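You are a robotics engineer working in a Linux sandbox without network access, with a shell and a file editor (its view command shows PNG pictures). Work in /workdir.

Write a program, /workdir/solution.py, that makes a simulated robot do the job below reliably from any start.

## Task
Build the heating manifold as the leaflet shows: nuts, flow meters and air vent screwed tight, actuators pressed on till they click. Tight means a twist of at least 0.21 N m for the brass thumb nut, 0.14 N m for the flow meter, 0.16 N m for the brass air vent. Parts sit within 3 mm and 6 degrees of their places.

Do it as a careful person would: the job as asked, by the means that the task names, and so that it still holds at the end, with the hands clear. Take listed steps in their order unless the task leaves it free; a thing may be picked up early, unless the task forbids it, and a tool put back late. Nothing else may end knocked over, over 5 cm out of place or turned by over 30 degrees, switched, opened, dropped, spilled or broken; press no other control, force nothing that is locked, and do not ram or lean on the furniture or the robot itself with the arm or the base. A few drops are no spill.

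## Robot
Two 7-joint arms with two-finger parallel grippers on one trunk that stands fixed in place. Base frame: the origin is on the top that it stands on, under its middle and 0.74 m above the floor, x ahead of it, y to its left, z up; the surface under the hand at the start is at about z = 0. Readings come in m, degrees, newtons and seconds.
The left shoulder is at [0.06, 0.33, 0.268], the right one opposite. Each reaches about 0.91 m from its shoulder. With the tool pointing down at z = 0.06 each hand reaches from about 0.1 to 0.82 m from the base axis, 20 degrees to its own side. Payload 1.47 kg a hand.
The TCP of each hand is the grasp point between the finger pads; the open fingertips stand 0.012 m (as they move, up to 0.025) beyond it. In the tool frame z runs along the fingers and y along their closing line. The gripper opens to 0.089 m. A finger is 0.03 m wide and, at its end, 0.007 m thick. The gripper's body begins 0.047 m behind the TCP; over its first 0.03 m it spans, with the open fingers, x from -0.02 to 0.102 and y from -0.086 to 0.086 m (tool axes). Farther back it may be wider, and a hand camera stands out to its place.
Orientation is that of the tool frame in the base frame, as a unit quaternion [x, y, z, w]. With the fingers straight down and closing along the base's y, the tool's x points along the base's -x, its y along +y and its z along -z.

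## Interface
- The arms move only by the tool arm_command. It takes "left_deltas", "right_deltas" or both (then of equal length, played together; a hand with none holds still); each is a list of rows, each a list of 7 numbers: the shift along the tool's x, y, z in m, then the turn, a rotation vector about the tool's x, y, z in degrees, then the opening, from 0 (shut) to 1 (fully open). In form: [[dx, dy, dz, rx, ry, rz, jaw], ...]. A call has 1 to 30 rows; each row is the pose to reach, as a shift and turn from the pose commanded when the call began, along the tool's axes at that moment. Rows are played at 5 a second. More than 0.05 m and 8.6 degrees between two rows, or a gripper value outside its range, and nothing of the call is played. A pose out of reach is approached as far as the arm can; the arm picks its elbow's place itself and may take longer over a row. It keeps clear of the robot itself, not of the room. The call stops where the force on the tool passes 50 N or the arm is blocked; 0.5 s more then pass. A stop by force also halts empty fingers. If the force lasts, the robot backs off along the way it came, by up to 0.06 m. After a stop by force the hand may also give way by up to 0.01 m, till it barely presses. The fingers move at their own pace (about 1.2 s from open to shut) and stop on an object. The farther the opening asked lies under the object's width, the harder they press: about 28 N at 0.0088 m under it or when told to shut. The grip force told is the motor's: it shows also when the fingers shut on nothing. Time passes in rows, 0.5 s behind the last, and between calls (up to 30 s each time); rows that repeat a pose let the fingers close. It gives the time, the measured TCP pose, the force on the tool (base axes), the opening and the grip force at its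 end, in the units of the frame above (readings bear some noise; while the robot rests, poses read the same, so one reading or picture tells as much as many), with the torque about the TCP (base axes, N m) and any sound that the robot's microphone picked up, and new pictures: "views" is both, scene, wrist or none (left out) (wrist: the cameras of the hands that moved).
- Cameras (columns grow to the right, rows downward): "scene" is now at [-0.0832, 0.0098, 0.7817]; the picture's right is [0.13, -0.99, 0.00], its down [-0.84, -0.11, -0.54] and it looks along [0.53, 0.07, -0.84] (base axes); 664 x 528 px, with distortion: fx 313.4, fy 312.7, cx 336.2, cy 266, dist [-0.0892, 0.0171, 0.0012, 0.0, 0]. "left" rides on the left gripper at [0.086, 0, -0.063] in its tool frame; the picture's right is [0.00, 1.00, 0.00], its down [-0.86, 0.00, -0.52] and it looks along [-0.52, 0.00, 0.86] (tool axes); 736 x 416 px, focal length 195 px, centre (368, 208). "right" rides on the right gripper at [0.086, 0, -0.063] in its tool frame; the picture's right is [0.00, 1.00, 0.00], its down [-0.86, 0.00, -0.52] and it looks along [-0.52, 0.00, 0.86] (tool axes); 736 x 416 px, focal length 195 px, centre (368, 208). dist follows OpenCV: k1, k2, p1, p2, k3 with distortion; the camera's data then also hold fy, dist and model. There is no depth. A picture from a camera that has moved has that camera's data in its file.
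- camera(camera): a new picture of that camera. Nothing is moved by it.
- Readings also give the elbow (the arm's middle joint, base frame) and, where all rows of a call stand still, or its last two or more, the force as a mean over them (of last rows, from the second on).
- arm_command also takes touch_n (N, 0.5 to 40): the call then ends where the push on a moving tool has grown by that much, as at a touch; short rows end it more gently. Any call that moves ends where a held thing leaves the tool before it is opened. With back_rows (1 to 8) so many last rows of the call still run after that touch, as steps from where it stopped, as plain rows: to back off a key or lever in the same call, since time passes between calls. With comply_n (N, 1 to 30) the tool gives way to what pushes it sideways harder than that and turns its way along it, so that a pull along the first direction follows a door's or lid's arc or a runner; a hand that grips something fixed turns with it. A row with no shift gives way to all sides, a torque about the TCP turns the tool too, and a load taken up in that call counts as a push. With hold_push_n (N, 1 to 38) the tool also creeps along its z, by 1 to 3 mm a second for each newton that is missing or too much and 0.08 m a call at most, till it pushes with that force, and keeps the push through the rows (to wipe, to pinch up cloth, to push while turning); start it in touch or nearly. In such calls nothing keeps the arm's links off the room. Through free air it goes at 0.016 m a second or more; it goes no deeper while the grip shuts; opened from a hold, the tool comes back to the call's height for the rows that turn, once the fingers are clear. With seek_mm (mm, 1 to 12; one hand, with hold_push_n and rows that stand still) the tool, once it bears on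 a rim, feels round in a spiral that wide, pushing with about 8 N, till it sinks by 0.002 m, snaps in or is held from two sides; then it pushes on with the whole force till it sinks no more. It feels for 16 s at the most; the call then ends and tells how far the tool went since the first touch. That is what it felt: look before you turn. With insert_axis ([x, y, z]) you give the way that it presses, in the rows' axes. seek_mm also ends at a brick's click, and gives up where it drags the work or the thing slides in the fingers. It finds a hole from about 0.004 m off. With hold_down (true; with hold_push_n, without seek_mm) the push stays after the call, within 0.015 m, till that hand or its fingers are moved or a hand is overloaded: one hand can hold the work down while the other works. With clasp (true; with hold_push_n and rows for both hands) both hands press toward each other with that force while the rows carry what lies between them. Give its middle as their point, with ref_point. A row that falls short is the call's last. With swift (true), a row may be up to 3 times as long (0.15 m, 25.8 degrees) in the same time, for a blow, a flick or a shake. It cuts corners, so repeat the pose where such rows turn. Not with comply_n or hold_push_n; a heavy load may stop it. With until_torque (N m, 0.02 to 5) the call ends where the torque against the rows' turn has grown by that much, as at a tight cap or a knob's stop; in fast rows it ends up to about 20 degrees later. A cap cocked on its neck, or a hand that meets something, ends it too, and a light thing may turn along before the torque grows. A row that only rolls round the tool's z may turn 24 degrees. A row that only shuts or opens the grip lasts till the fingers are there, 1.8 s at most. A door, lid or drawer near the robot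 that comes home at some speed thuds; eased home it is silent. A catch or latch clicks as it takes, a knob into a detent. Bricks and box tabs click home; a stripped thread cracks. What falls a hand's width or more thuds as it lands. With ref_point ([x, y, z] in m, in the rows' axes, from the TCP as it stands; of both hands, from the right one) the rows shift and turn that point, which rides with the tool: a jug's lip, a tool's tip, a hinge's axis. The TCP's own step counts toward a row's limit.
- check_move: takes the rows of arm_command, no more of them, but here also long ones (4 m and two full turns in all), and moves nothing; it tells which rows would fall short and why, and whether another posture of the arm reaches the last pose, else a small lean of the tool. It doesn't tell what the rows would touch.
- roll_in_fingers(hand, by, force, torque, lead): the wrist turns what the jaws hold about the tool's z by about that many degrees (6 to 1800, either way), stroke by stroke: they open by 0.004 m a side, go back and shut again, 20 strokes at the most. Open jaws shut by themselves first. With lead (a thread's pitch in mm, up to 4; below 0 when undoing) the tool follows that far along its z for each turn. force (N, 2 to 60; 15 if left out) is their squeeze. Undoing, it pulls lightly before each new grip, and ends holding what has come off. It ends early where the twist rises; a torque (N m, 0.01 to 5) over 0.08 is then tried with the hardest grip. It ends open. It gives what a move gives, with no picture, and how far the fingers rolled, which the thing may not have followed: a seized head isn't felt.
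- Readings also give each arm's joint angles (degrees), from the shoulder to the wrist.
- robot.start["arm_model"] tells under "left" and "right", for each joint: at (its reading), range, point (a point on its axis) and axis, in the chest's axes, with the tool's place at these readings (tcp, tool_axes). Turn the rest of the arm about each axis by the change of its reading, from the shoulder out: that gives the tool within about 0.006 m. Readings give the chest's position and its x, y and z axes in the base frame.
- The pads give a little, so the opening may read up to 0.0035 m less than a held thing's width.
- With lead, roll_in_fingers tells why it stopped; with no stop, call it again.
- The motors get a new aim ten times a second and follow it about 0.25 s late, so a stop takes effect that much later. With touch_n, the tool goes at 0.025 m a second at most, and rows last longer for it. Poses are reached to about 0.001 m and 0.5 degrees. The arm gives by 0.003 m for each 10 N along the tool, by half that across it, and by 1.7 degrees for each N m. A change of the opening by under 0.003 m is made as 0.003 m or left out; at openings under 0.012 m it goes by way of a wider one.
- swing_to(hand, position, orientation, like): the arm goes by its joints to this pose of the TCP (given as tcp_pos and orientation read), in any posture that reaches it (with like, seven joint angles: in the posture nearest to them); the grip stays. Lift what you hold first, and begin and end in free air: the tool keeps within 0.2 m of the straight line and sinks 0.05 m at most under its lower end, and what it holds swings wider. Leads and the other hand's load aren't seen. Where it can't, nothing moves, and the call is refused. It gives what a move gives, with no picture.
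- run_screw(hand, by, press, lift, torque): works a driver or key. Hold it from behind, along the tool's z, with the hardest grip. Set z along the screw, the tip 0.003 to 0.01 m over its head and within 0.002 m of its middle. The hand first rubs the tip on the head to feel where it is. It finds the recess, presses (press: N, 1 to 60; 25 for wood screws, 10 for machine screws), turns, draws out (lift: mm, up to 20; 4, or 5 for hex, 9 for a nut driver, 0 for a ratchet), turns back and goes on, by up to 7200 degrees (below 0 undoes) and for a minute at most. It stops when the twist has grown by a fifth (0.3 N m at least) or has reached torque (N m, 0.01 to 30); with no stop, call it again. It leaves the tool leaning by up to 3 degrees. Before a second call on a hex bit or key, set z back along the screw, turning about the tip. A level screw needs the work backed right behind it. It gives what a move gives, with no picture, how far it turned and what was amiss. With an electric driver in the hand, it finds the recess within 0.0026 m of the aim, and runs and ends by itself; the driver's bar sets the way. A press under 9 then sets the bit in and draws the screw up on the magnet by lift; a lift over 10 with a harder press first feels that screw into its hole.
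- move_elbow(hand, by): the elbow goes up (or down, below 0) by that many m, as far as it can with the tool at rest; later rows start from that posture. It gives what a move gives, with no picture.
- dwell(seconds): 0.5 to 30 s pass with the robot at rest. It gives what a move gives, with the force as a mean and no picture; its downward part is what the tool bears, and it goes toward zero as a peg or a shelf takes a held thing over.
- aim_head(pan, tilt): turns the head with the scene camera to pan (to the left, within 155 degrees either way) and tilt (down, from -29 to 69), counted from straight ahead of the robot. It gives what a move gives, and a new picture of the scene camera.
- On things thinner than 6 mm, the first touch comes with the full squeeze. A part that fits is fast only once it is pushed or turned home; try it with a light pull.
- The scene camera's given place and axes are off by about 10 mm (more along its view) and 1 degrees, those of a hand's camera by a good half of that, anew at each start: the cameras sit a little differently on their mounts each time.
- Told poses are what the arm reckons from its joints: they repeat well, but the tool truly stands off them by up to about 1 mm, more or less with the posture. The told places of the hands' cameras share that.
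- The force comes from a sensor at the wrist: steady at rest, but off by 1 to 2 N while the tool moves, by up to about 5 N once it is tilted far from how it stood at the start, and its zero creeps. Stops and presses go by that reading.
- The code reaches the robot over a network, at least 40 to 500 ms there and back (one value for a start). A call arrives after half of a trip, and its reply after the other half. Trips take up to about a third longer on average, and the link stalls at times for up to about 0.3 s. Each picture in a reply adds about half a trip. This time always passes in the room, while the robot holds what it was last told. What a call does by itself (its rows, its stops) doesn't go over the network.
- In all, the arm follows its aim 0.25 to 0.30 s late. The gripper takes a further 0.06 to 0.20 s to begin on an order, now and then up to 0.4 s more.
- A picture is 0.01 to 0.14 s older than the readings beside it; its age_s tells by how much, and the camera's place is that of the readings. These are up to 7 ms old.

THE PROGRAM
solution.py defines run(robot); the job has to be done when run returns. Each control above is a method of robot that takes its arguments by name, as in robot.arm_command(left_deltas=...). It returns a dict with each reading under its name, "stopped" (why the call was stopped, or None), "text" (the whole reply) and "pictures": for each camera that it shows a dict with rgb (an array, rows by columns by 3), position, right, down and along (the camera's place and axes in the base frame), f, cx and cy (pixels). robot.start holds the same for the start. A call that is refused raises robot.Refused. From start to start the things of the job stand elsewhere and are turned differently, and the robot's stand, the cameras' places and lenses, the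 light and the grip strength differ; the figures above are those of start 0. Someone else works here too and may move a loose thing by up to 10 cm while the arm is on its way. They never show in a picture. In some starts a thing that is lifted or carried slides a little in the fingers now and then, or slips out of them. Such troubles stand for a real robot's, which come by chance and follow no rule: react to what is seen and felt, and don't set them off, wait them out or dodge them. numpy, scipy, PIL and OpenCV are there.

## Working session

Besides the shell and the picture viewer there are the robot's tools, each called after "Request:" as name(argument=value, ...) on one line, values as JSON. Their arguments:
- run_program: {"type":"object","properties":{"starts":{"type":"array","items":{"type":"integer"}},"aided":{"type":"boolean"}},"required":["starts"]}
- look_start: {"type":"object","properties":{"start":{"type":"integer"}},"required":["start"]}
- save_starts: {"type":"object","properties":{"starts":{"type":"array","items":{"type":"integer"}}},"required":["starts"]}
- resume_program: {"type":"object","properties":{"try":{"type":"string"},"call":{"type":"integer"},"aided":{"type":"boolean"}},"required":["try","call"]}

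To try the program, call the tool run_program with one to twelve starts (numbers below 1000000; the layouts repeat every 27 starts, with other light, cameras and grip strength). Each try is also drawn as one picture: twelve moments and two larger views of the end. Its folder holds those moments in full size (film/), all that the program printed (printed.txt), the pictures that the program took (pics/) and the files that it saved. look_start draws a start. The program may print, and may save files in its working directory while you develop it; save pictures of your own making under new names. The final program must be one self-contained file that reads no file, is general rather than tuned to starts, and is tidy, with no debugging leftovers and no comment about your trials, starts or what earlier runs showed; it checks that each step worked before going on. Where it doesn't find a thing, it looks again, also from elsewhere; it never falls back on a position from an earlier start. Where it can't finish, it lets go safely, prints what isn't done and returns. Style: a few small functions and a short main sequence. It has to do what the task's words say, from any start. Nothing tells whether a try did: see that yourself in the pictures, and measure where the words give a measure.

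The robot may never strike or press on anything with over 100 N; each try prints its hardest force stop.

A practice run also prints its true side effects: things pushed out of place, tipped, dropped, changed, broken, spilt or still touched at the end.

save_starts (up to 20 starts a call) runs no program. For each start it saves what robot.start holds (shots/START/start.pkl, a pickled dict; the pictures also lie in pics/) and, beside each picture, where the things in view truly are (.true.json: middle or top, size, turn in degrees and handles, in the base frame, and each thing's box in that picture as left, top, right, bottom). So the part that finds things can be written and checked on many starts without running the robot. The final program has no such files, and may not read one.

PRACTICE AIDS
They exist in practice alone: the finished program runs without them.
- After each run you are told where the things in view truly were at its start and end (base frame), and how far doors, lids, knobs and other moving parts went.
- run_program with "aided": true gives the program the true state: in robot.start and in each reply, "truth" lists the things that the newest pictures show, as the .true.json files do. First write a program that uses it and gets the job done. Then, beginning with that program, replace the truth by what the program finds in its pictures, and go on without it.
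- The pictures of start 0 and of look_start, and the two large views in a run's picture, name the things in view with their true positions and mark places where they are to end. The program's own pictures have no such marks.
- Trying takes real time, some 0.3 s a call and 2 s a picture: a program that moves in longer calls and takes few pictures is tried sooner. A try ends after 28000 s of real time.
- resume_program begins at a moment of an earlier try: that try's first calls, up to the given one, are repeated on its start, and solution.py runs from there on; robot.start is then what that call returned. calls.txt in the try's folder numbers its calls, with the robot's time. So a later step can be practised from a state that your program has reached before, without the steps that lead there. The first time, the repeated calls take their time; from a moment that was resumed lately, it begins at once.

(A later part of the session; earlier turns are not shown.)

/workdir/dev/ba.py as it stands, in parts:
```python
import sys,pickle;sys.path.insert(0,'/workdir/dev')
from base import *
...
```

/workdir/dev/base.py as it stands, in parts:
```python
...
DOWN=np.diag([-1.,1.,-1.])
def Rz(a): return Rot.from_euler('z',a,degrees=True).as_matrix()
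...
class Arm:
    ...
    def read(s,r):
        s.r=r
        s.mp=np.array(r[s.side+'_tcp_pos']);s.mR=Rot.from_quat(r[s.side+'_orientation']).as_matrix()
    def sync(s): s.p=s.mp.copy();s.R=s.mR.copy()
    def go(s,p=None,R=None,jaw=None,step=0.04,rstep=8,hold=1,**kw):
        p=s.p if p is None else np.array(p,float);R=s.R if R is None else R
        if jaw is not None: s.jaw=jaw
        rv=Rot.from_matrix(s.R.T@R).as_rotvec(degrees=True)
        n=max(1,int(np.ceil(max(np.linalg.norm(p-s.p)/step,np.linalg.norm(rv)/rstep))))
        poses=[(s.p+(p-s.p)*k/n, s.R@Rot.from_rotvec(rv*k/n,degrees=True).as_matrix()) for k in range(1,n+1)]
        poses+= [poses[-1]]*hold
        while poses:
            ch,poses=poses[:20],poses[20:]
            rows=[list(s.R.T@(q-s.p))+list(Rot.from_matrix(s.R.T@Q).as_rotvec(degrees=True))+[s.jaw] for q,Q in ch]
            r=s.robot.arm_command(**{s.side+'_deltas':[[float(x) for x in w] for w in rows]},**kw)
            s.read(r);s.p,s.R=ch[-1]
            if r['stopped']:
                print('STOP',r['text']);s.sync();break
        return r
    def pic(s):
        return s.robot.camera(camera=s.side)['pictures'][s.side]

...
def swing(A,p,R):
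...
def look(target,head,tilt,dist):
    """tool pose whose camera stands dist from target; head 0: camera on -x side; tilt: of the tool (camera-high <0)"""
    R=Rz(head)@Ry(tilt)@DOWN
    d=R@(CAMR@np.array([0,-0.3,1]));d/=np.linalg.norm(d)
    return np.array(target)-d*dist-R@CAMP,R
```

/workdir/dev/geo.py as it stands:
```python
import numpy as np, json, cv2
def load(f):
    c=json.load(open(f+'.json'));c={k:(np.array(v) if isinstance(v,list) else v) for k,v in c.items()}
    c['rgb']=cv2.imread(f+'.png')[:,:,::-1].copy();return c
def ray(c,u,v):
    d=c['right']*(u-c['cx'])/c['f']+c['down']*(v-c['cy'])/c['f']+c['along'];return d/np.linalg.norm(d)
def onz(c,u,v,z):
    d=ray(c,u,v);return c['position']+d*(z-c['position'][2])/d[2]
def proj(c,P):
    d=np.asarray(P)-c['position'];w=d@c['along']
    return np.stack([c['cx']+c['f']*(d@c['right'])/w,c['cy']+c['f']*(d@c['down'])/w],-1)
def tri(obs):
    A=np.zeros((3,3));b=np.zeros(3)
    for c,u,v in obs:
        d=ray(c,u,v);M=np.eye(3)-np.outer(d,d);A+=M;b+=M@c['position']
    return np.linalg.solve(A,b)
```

```bash
cd /workdir; cat > dev/sheet.py <<'E'
import sys,pickle;sys.path.insert(0,'/workdir/dev')
from geo import *
def ortho(c,O,ex,ey,w,h,res,grid=0.01):
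    """resample picture c on the plane O+a*ex+b*ey; a to the right, b up"""
    a,b=np.meshgrid(np.arange(-w/2,w/2,res),np.arange(h/2,-h/2,-res))
    P=np.array(O)+a[...,None]*np.array(ex)+b[...,None]*np.array(ey);uv=proj(c,P).astype('f4')
    im=cv2.remap(c['rgb'],uv[...,0],uv[...,1],cv2.INTER_CUBIC)[:,:,::-1].copy()
    if grid:
        for k in np.arange(-int(w/2/grid),int(w/2/grid)+1):
            x=int(round((k*grid+w/2)/res));im[:8,x:x+1]=(255,255,0);im[-8:,x:x+1]=(255,255,0)
            cv2.putText(im,str(int(round(k*grid*1000))),(x-10,20),0,0.33,(255,255,0),1)
        for k in np.arange(-int(h/2/grid),int(h/2/grid)+1):
            y=int(round((h/2-k*grid)/res));im[y:y+1,:8]=(255,255,0);im[y:y+1,-8:]=(255,255,0)
            cv2.putText(im,str(int(round(k*grid*1000))),(10,y+4),0,0.33,(255,255,0),1)
    return im
def facing(c,O,w,h,res):
    d=np.array(O)-c['position'];d/=np.linalg.norm(d);ex=-c['right']+d*(d@c['right']);ex/=np.linalg.norm(ex)
    return ortho(c,O,ex,np.cross(ex,d),w,h,res)
def tile(ims,n):
    ims=list(ims)
    while len(ims)%n: ims.append(ims[0]*0)
    return np.vstack([np.hstack(ims[i:i+n]) for i in range(0,len(ims),n)])
E
cat > /tmp/a.py <<'E'
import sys;sys.path.insert(0,'dev')
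from sheet import *
log=pickle.load(open('runs/006_start0/log_cal.pkl','rb'))
print([(i,c['tag']) for i,c in enumerate(log)])
T=dict((('nut',[0.209,-0.198,0.016]),('meter',[0.365,-0.143,0.02]),('act',[0.334,-0.208,0.03]),('thermo',[0.358,-0.29,0.025]),('vent',[0.248,-0.394,0.02]),('collar',[0.417,-0.375,0.016]),('blueth',[0.313,-0.394,0.012])))
ims=[facing(c,T[c['tag']],0.08,0.08,0.00028) for c in log if c['tag'] in T]
cv2.imwrite('/tmp/o.png',tile(ims,6))
cv2.imwrite('/tmp/o2.png',tile([cv2.resize(log[i]['rgb'][::-1,::-1,::-1],None,fx=1.3,fy=1.3,interpolation=cv2.INTER_CUBIC) for i in (8,9,13,19,22,12)],2))
E
python3 /tmp/a.py
```

```text
[(0, 'base'), (1, 'base'), (2, 'base'), (3, 'base'), (4, 'base'), (5, 'base'), (6, 'base'), (7, 'base'), (8, 'basel'), (9, 'basel'), (10, 'blue'), (11, 'blue'), (12, 'blue'), (13, 'blue'), (14, 'blue'), (15, 'blue'), (16, 'red'), (17, 'red'), (18, 'red'), (19, 'red'), (20, 'red'), (21, 'red'), (22, 'blueend'), (23, 'strap'), (24, 'park'), (25, 'base'), (26, 'base'), (27, 'base'), (28, 'base'), (29, 'base'), (30, 'base'), (31, 'base'), (32, 'strap'), (33, 'strap'), (34, 'strap'), (35, 'nut'), (36, 'nut'), (37, 'nut'), (38, 'meter'), (39, 'meter'), (40, 'meter'), (41, 'act'), (42, 'act'), (43, 'act'), (44, 'thermo'), (45, 'thermo'), (46, 'thermo'), (47, 'vent'), (48, 'vent'), (49, 'vent'), (50, 'collar'), (51, 'collar'), (52, 'collar'), (53, 'blueth'), (54, 'blueth'), (55, 'blueth')]
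```

View /tmp/o.png

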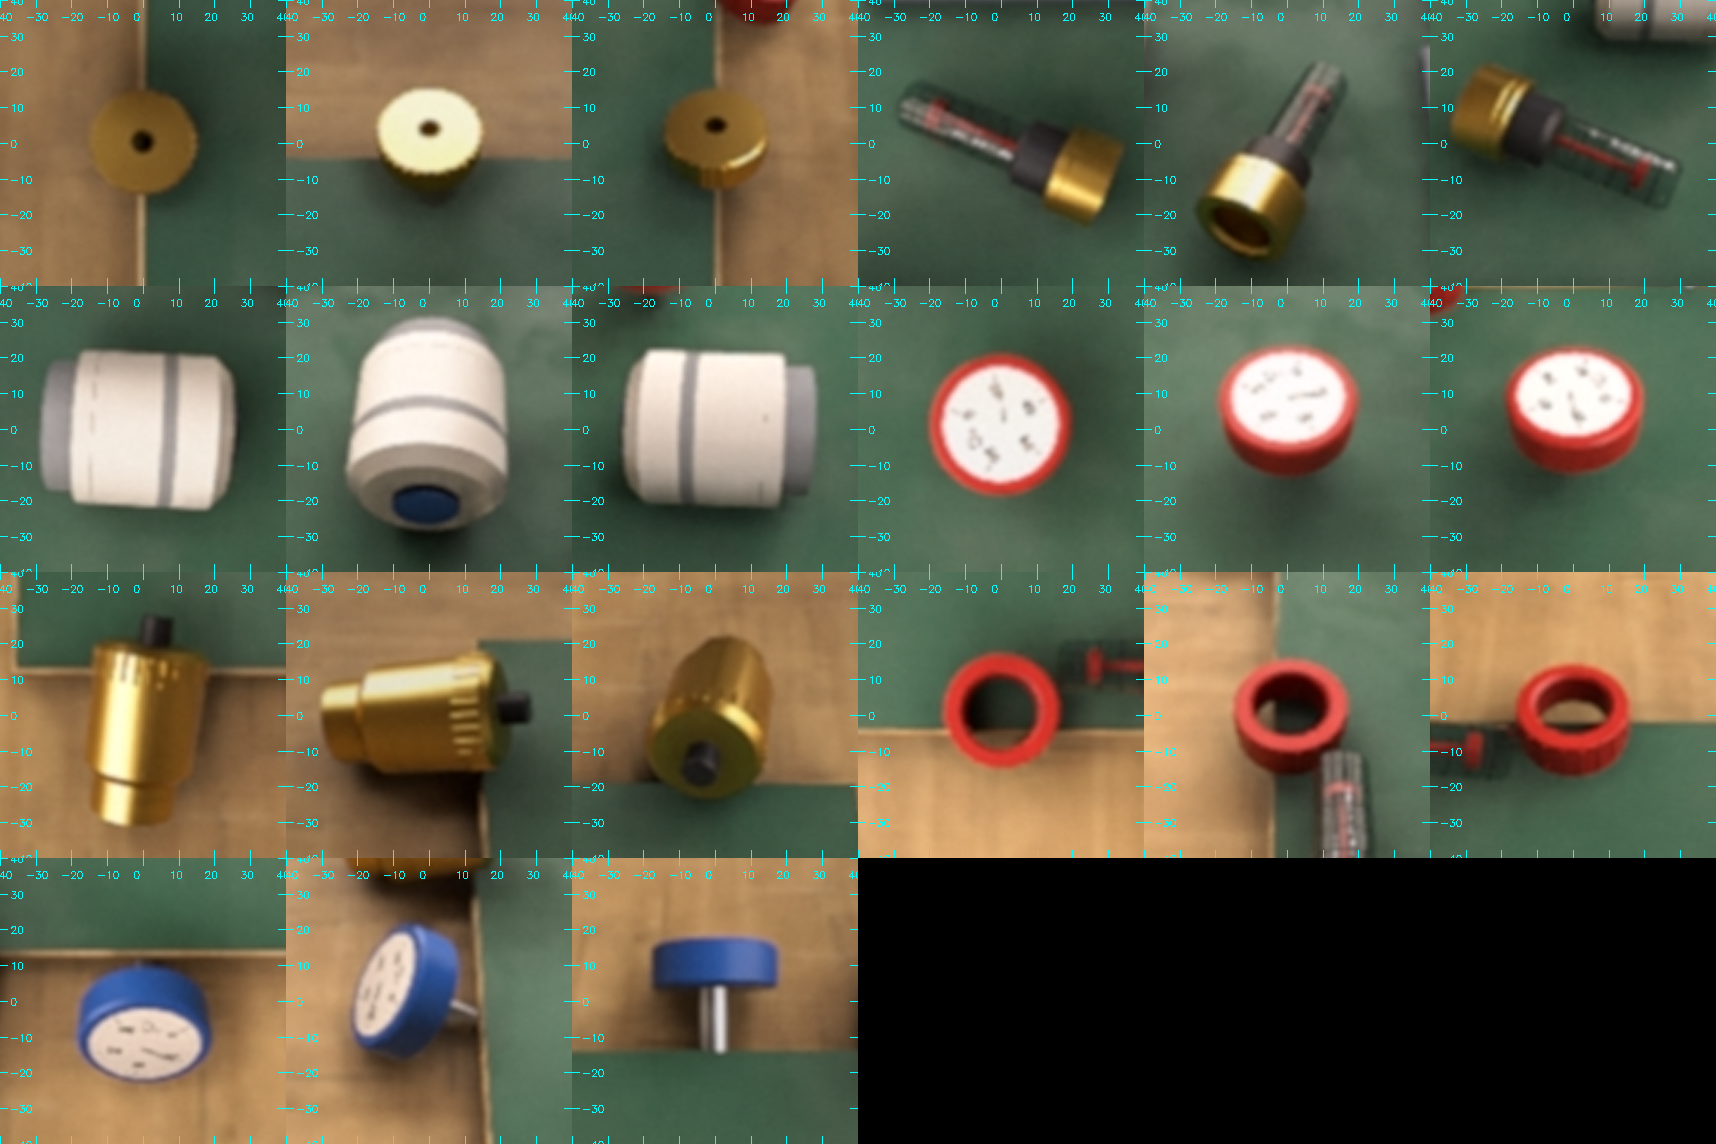

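View /tmp/o2.png

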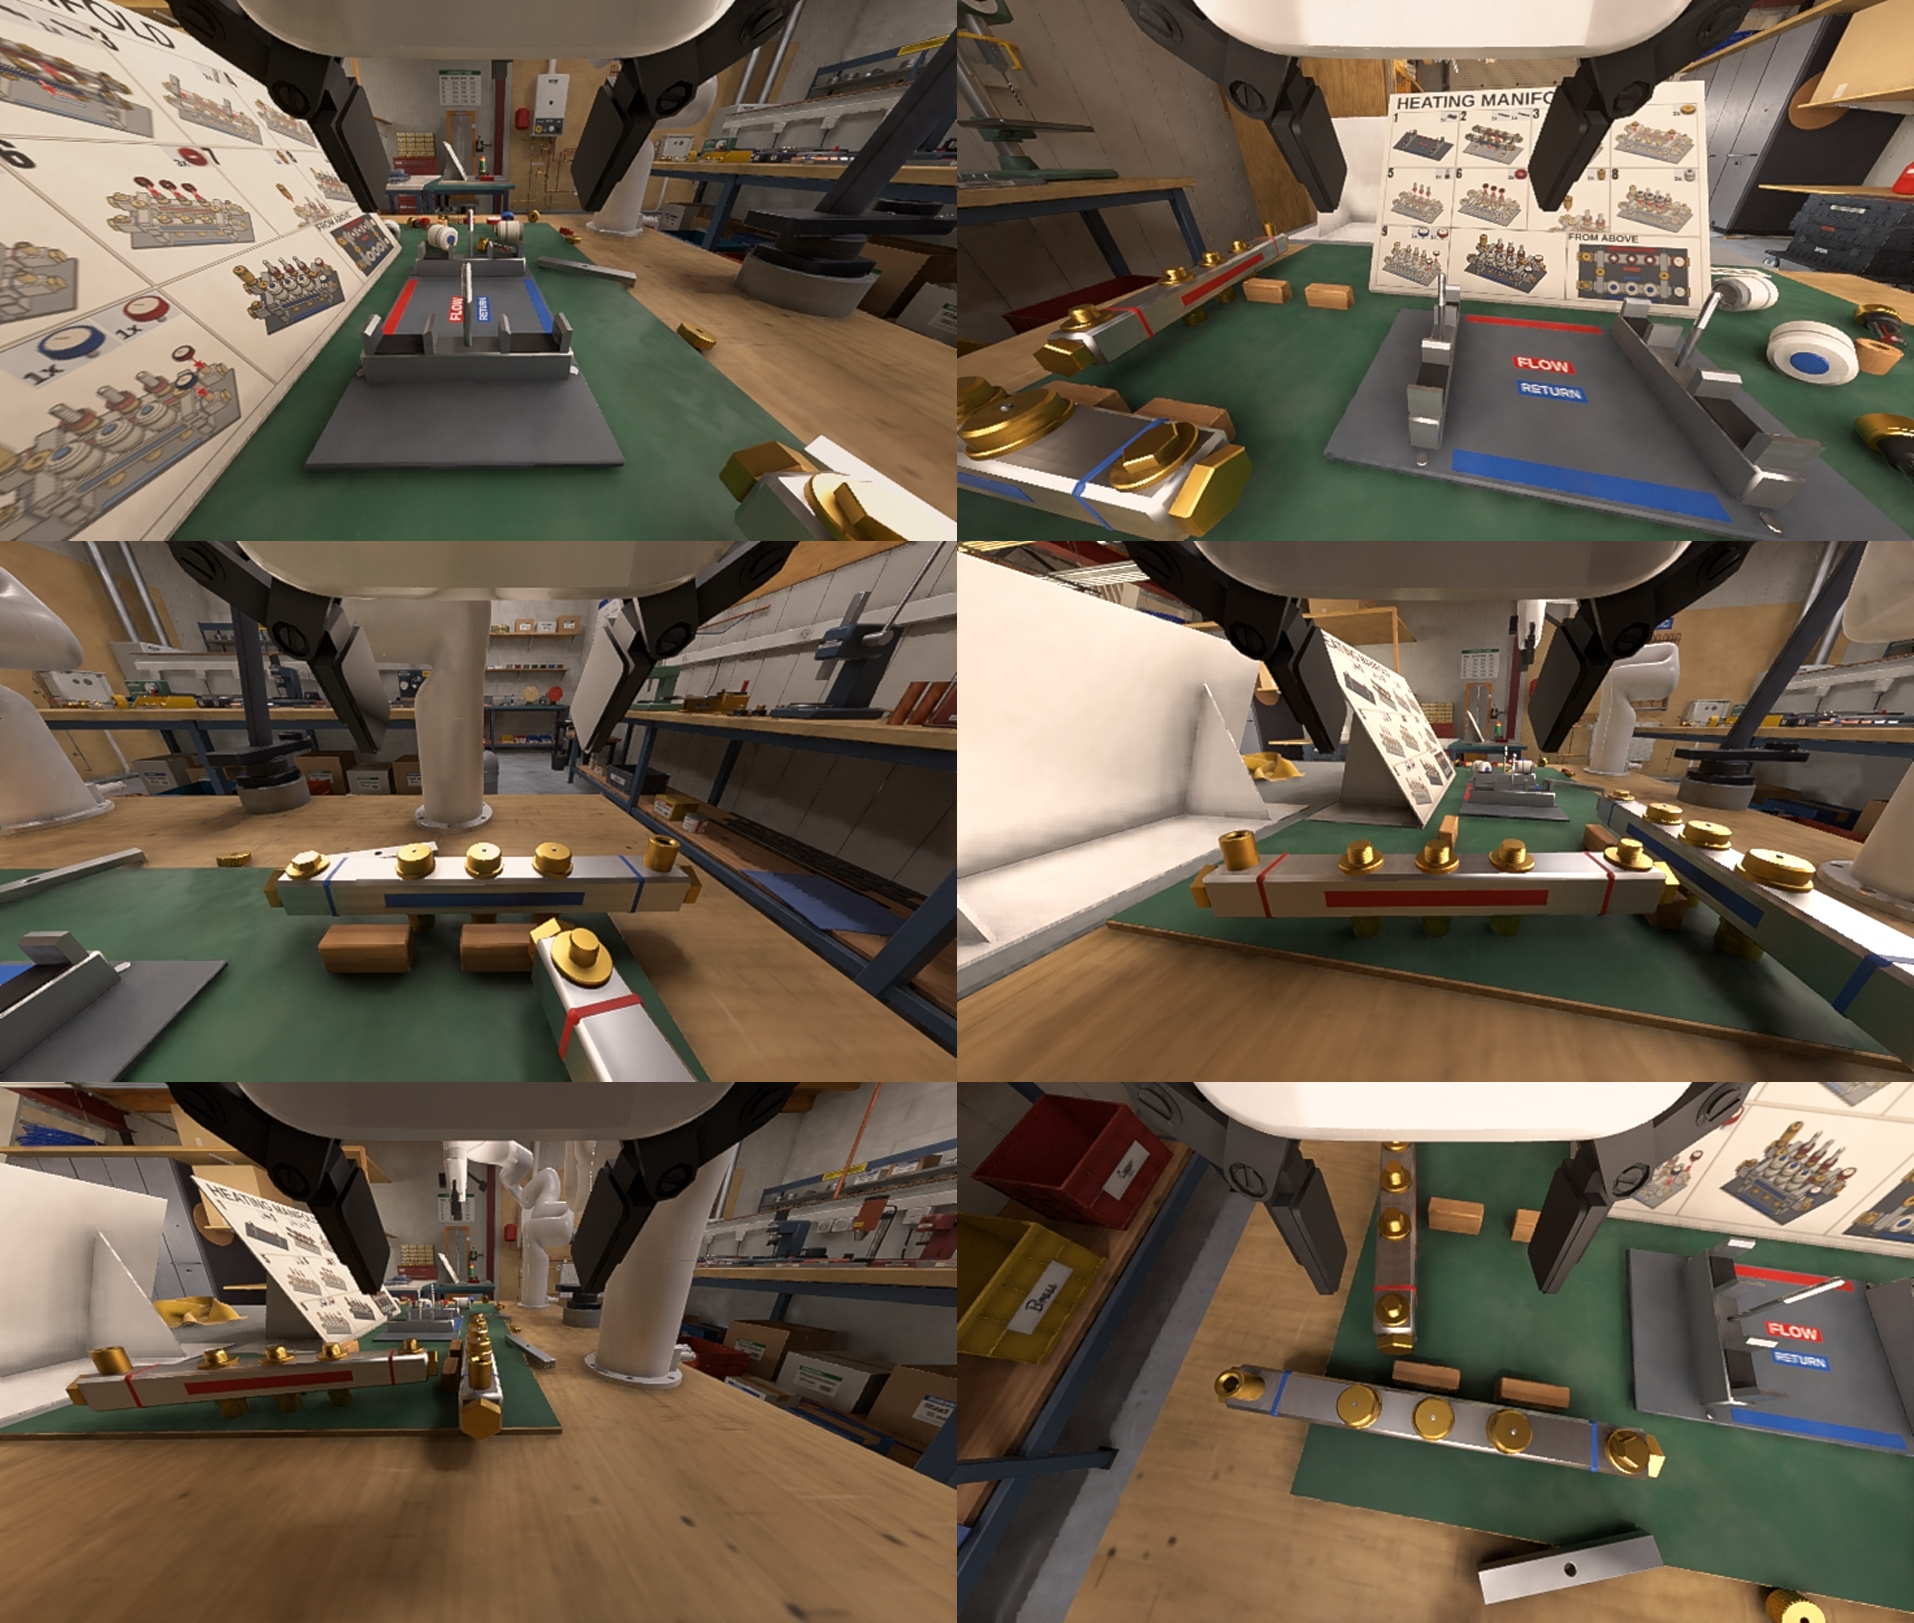

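```bash
cd /workdir; cat > /tmp/a.py <<'E'
import sys;sys.path.insert(0,'dev')
from sheet import *
log=pickle.load(open('runs/006_start0/log_cal.pkl','rb'))
a=ortho(log[5],[0.42,0.05,0.016],[0,-1,0],[1,0,0],0.34,0.2,0.0002)
# bars: side face of blue (x=0.286+0.016) seen from +x, and top
b=ortho(log[13],[0.302,0.373,0.047],[0,1,0],[0,0,1],0.34,0.1,0.0002)
e=np.array([np.cos(np.radians(11)),np.sin(np.radians(11)),0]);n=np.array([-e[1],e[0],0])
c=ortho(log[19],np.array([0.485,0.441,0.047])+n*0.0,-e,[0,0,1],0.34,0.1,0.0002)
d=ortho(log[12],[0.286,0.373,0.065],[0,1,0],[-1,0,0],0.34,0.06,0.0002)
cv2.imwrite('/tmp/o.png',np.vstack([a,b,c,d]))
E
python3 /tmp/a.py
```

```text
(no output)
```

View /tmp/o.png

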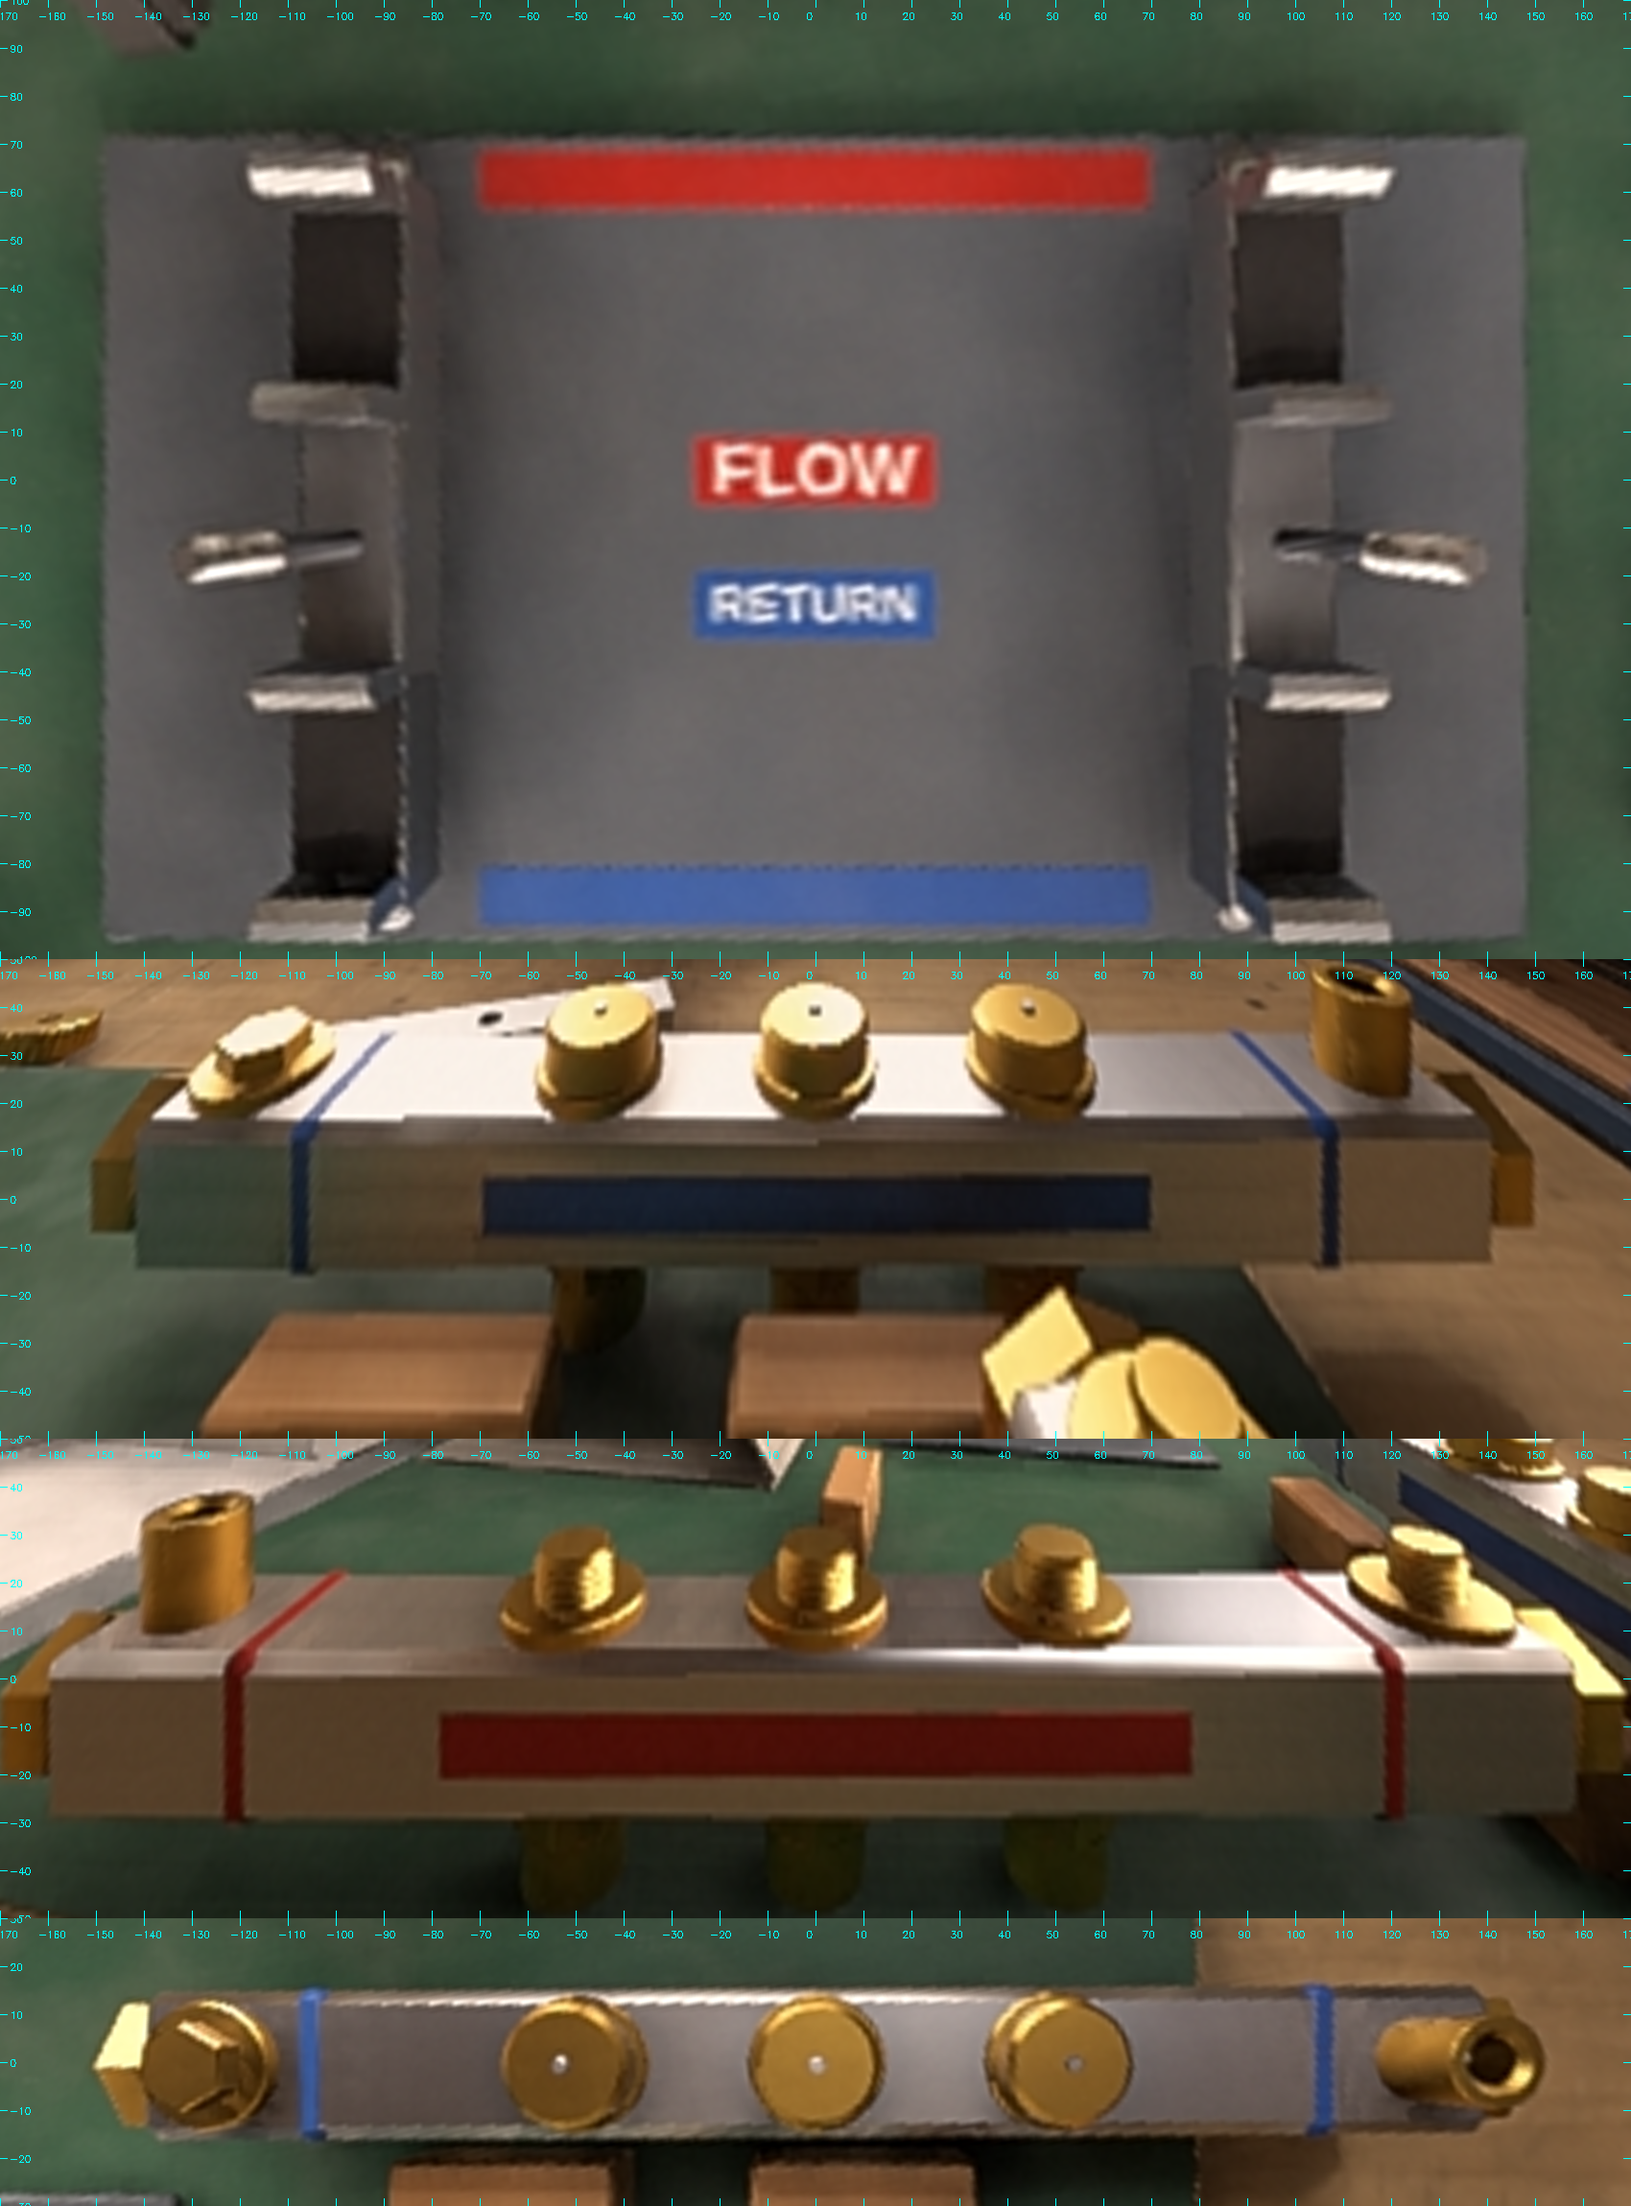

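```bash
cd /workdir; cat > /tmp/a.py <<'E'
import sys;sys.path.insert(0,'dev')
from sheet import *
log=pickle.load(open('runs/006_start0/log_cal.pkl','rb'))
a=ortho(log[8],[0.408,0.05+0.088,0.06],[-1,0,0],[0,0,1],0.18,0.11,0.0002)
b=ortho(log[8],[0.408,0.05+0.098,0.06],[-1,0,0],[0,0,1],0.18,0.11,0.0002)
e=np.array([-np.sin(np.radians(65)),np.cos(np.radians(65)),0])
c=[ortho(log[i],[0.245,-0.055,0.021],e,np.cross([0,0,1],e),0.18,0.055,0.0002) for i in (32,33,34,23)]
c[3]=facing(log[8],[0.245,-0.055,0.021],0.18,0.055,0.0002)
cv2.imwrite('/tmp/o.png',np.vstack([np.hstack([a,b]),tile(c,2)]))
E
python3 /tmp/a.py
```

```text
(no output)
```

View /tmp/o.png

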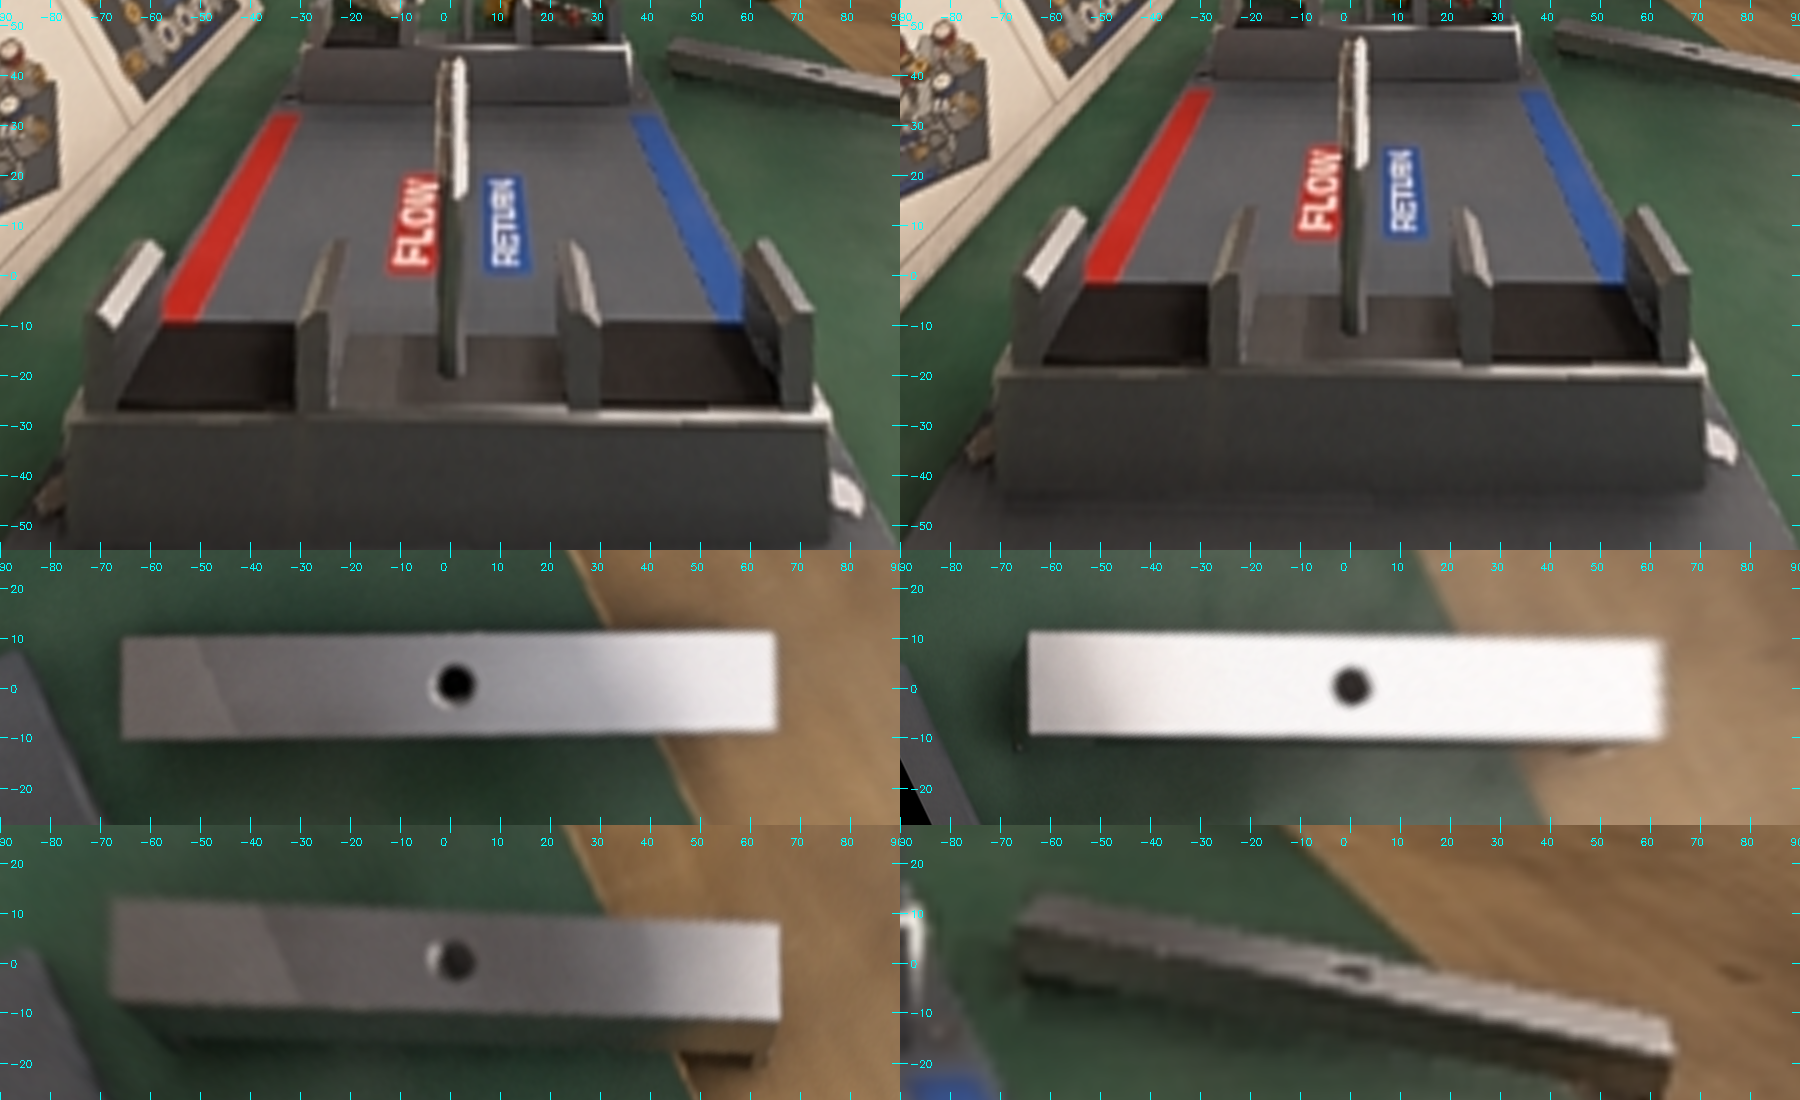

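```bash
cd /workdir
cat >> dev/base.py <<'E'
def show(tag,A,full=False):
    r=A.r;s=A.side
    print(tag,'t',r['time'],'p',r[s+'_tcp_pos'],'F',r[s+'_ft_force'],'T',r[s+'_torque'],'w',r[s+'_grip_width'],r[s+'_grasp_force'],'|',r['stopped'],'|',[l for l in r['text'].split('\n') if not l.startswith(('left','right','time','chest','head'))])
def truth(r,*names):
    for t in r.get('truth',[]):
        if any(n in t['name'] for n in names): print('   TRUE',t['name'],t['centre'],t['yaw'],t['tilt'])
def grip(A,w): return A.go(jaw=max(0,min(1,w/0.0888)),hold=0)
def H(h): return Rz(h)@DOWN
E
cat > solution.py <<'E'
import sys; sys.path.insert(0,'/workdir/dev')
from base import *
def run(robot):
    L=Arm(robot,'left');R=Arm(robot,'right');log=[]
    def shot(A,tag):
        c=A.pic();c['p']=A.mp;c['R']=A.mR;c['side']=A.side;c['tag']=tag;c['w']=A.r[A.side+'_grip_width'];log.append(c)
    def dwell(A,t,tag):
        A.read(robot.dwell(seconds=t));show(tag,A)
    swing(L,[0.40,0.33,0.2],H(90))
    show('swung',L);dwell(L,0.5,'d');dwell(L,0.5,'d')
    L.go([0.40,0.30,0.07],hold=0);show('moved',L);dwell(L,0.5,'d');dwell(L,0.5,'d')
    for w in (0.0888,0.06,0.045,0.03,0.015,0):
        L.go([0.40,0.30,0.045]);grip(L,w);show('grip',L)
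        L.go([0.40,0.30,0.015],touch_n=3,step=0.003);show('touch',L);L.sync()
    L.go([0.40,0.30,0.2],jaw=1)
    # pictures of the left gripper
    swing(L,[0.36,0.08,0.2],H(0))
    p,Q=look([0.36,0.08,0.26],90,-55,0.25);swing(R,p,Q);R.go(hold=2);shot(R,'side')
    L.go(R=H(-90),hold=2);R.read(L.r)
    for w in (0.0888,0.05,0.025,0):
        grip(L,w);L.go(hold=1);shot(R,'front');log[-1]['Lp']=L.mp;log[-1]['LR']=L.mR;log[-1]['Lw']=L.r['left_grip_width'];shot(L,'self')
    swing(R,[0.35,-0.35,0.3],H(0))
    B=np.array([0.408,0.05,0])
    for name,c,yaw,dx,h in (('red',[0.485,0.441],11,0.045,191),('blue',[0.286,0.373],90,-0.045,90)):
        grip(L,0.06);swing(L,c+[0.2],H(h));dwell(L,0.5,'tare')
        L.go(c+[0.06]);grip(L,0);show('gripped',L)
        L.go(c+[0.18]);dwell(L,1,'weight');shot(L,name)
        h2=-90+(h-yaw)
        L.go([0.36,0.25,0.18],H((h+(h2 if name=='red' else -90))/2))
        L.go(B+[dx,0,0.18],H(h2 if name=='red' else -90));shot(L,name+'above')
        L.go(B+[dx,0,0.1]);L.go(B+[dx,0,0.066],touch_n=6,step=0.003);show('placed',L);L.sync()
        grip(L,0.05);L.go(B+[dx,0,0.2]);truth(robot.camera(camera='left'),'bar')
    pickle.dump(log,open('log.pkl','wb'))
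E
sed -i "s/print('STOP',r\['text'\]);s.sync()/s.sync()/; s/^    print('swing'.*//" dev/base.py
```

```text
(no output)
```

Request:
run_program(starts=[0], aided=true)

```text
start 0: the program ran to its end; ended at 130 s after 79 calls; force stops 0; side effects: none; picture: runs/007_start0/film.png
truly, at the start (base frame, m): red flow bar middle [0.485, 0.441, 0.047], turned 11.0 degrees; blue return bar middle [0.286, 0.373, 0.047], turned 90.0 degrees; clamp strap middle [0.199, 0.256, 0.012], turned -159.0 degrees; clamp strap middle [0.245, -0.055, 0.014], turned 65.0 degrees; red lock collar middle [0.194, -0.279, 0.011], turned -122.0 degrees; red lock collar middle [0.417, -0.375, 0.016], turned 8.0 degrees; red lock collar middle [0.534, -0.372, 0.016], turned -156.0 degrees; red thermometer middle [0.358, -0.29, 0.025], turned -60.0 degrees; blue thermometer middle [0.313, -0.394, 0.012], turned 174.0 degrees; brass thumb nut middle [0.195, 0.089, 0.009], turned -163.0 degrees; brass thumb nut middle [0.209, -0.198, 0.016], turned -128.0 degrees; flow meter middle [0.531, -0.31, 0.02], turned -157.0 degrees; flow meter middle [0.365, -0.143, 0.02], turned -143.0 degrees; flow meter middle [0.464, -0.362, 0.02], turned 99.0 degrees; brass air vent middle [0.248, -0.394, 0.02], turned -60.0 degrees; white actuator middle [0.334, -0.208, 0.03], turned 87.0 degrees
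truly, at the end (base frame, m): red flow bar middle [0.454, 0.05, 0.061], turned -90.0 degrees; blue return bar middle [0.364, 0.051, 0.061], turned -90.0 degrees; clamp strap middle [0.199, 0.256, 0.012], turned -159.0 degrees; clamp strap middle [0.245, -0.055, 0.014], turned 65.0 degrees; red lock collar middle [0.194, -0.279, 0.011], turned -122.0 degrees; red lock collar middle [0.417, -0.375, 0.016], turned 8.0 degrees; red lock collar middle [0.534, -0.372, 0.016], turned -156.0 degrees; red thermometer middle [0.358, -0.29, 0.025], turned -60.0 degrees; blue thermometer middle [0.313, -0.394, 0.012], turned 174.0 degrees; brass thumb nut middle [0.195, 0.089, 0.009], turned -163.0 degrees; brass thumb nut middle [0.209, -0.198, 0.016], turned -128.0 degrees; flow meter middle [0.531, -0.31, 0.02], turned -157.0 degrees; flow meter middle [0.365, -0.143, 0.02], turned -143.0 degrees; flow meter middle [0.464, -0.362, 0.02], turned 99.0 degrees; brass air vent middle [0.248, -0.394, 0.02], turned -60.0 degrees; white actuator middle [0.334, -0.208, 0.03], turned 87.0 degrees
 tool changed by as much as was asked; the commanded pose now lies on the row's line, as far along as the tool got | ["stopped in row 5 (left hand): the force on the tool changed by as much as was asked; the commanded pose now lies on the row's line, as far along as the tool got"]
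grip t 37.1 p [0.3996, 0.3001, 0.0449] F [0.0, 0.2, 0.2] T [-0.03, 0.0, 0.01] w 0.0 22.5 | None | []
touch t 39.2 p [0.3998, 0.3, 0.0332] F [-0.2, -0.1, -0.1] T [0.01, -0.03, 0.02] w 0.0 22.1 | stopped in row 6 (left hand): the force on the tool changed by as much as was asked; the commanded pose now lies on the row's line, as far along as the tool got | ["stopped in row 6 (left hand): the force on the tool changed by as much as was asked; the commanded pose now lies on the row's line, as far along as the tool got"]
tare t 79.8 p [0.4856, 0.4407, 0.2] F [-0.3, 0.2, 0.4] T [-0.03, -0.05, 0.02] w 0.0604 0.0 | None | []
gripped t 83.3 p [0.4844, 0.4409, 0.0598] F [-1.2, 0.2, 2.4] T [-0.1, 0.33, 0.03] w 0.032 27.4 | None | []
weight t 86.7 p [0.4848, 0.4407, 0.18] F [0.1, -0.1, -5.3] T [0.01, 0.02, 0.01] w 0.032 28.2 | None | []
placed t 97.3 p [0.4536, 0.0503, 0.0738] F [0.0, -0.1, -5.3] T [0.0, 0.0, 0.01] w 0.032 28.2 | stopped in row 12 (left hand): the force on the tool changed by as much as was asked; the commanded pose now lies on the row's line, as far along as the tool got | ["stopped in row 12 (left hand): the force on the tool changed by as much as was asked; the commanded pose now lies on the row's line, as far along as the tool got"]
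   TRUE red flow bar [0.454, 0.05, 0.061] -90.0 0
   TRUE blue return bar [0.286, 0.373, 0.047] 90.0 0
tare t 106.2 p [0.2866, 0.373, 0.1998] F [0.0, -0.1, 0.0] T [0.01, 0.02, 0.0] w 0.0596 0.0 | None | []
gripped t 109.7 p [0.2858, 0.3735, 0.06] F [0.7, 0.0, 0.8] T [0.07, -0.02, 0.01] w 0.032 27.6 | None | []
weight t 113.1 p [0.2861, 0.3736, 0.1797] F [-0.1, 0.1, -5.2] T [-0.01, -0.01, 0.0] w 0.032 28.3 | None | []
placed t 126.0 p [0.3625, 0.0499, 0.0743] F [-0.6, 0.3, -5.1] T [-0.02, -0.01, -0.01] w 0.032 27.6 | stopped in row 12 (left hand): the force on the tool changed by as much as was asked; the commanded pose now lies on the row's line, as far along as the tool got | ["stopped in row 12 (left hand): the force on the tool changed by as much as was asked; the commanded pose now lies on the row's line, as far along as the tool got"]
   TRUE red flow bar [0.454, 0.05, 0.061] -90.0 0
   TRUE blue return bar [0.364, 0.051, 0.061] -90.0 0
```

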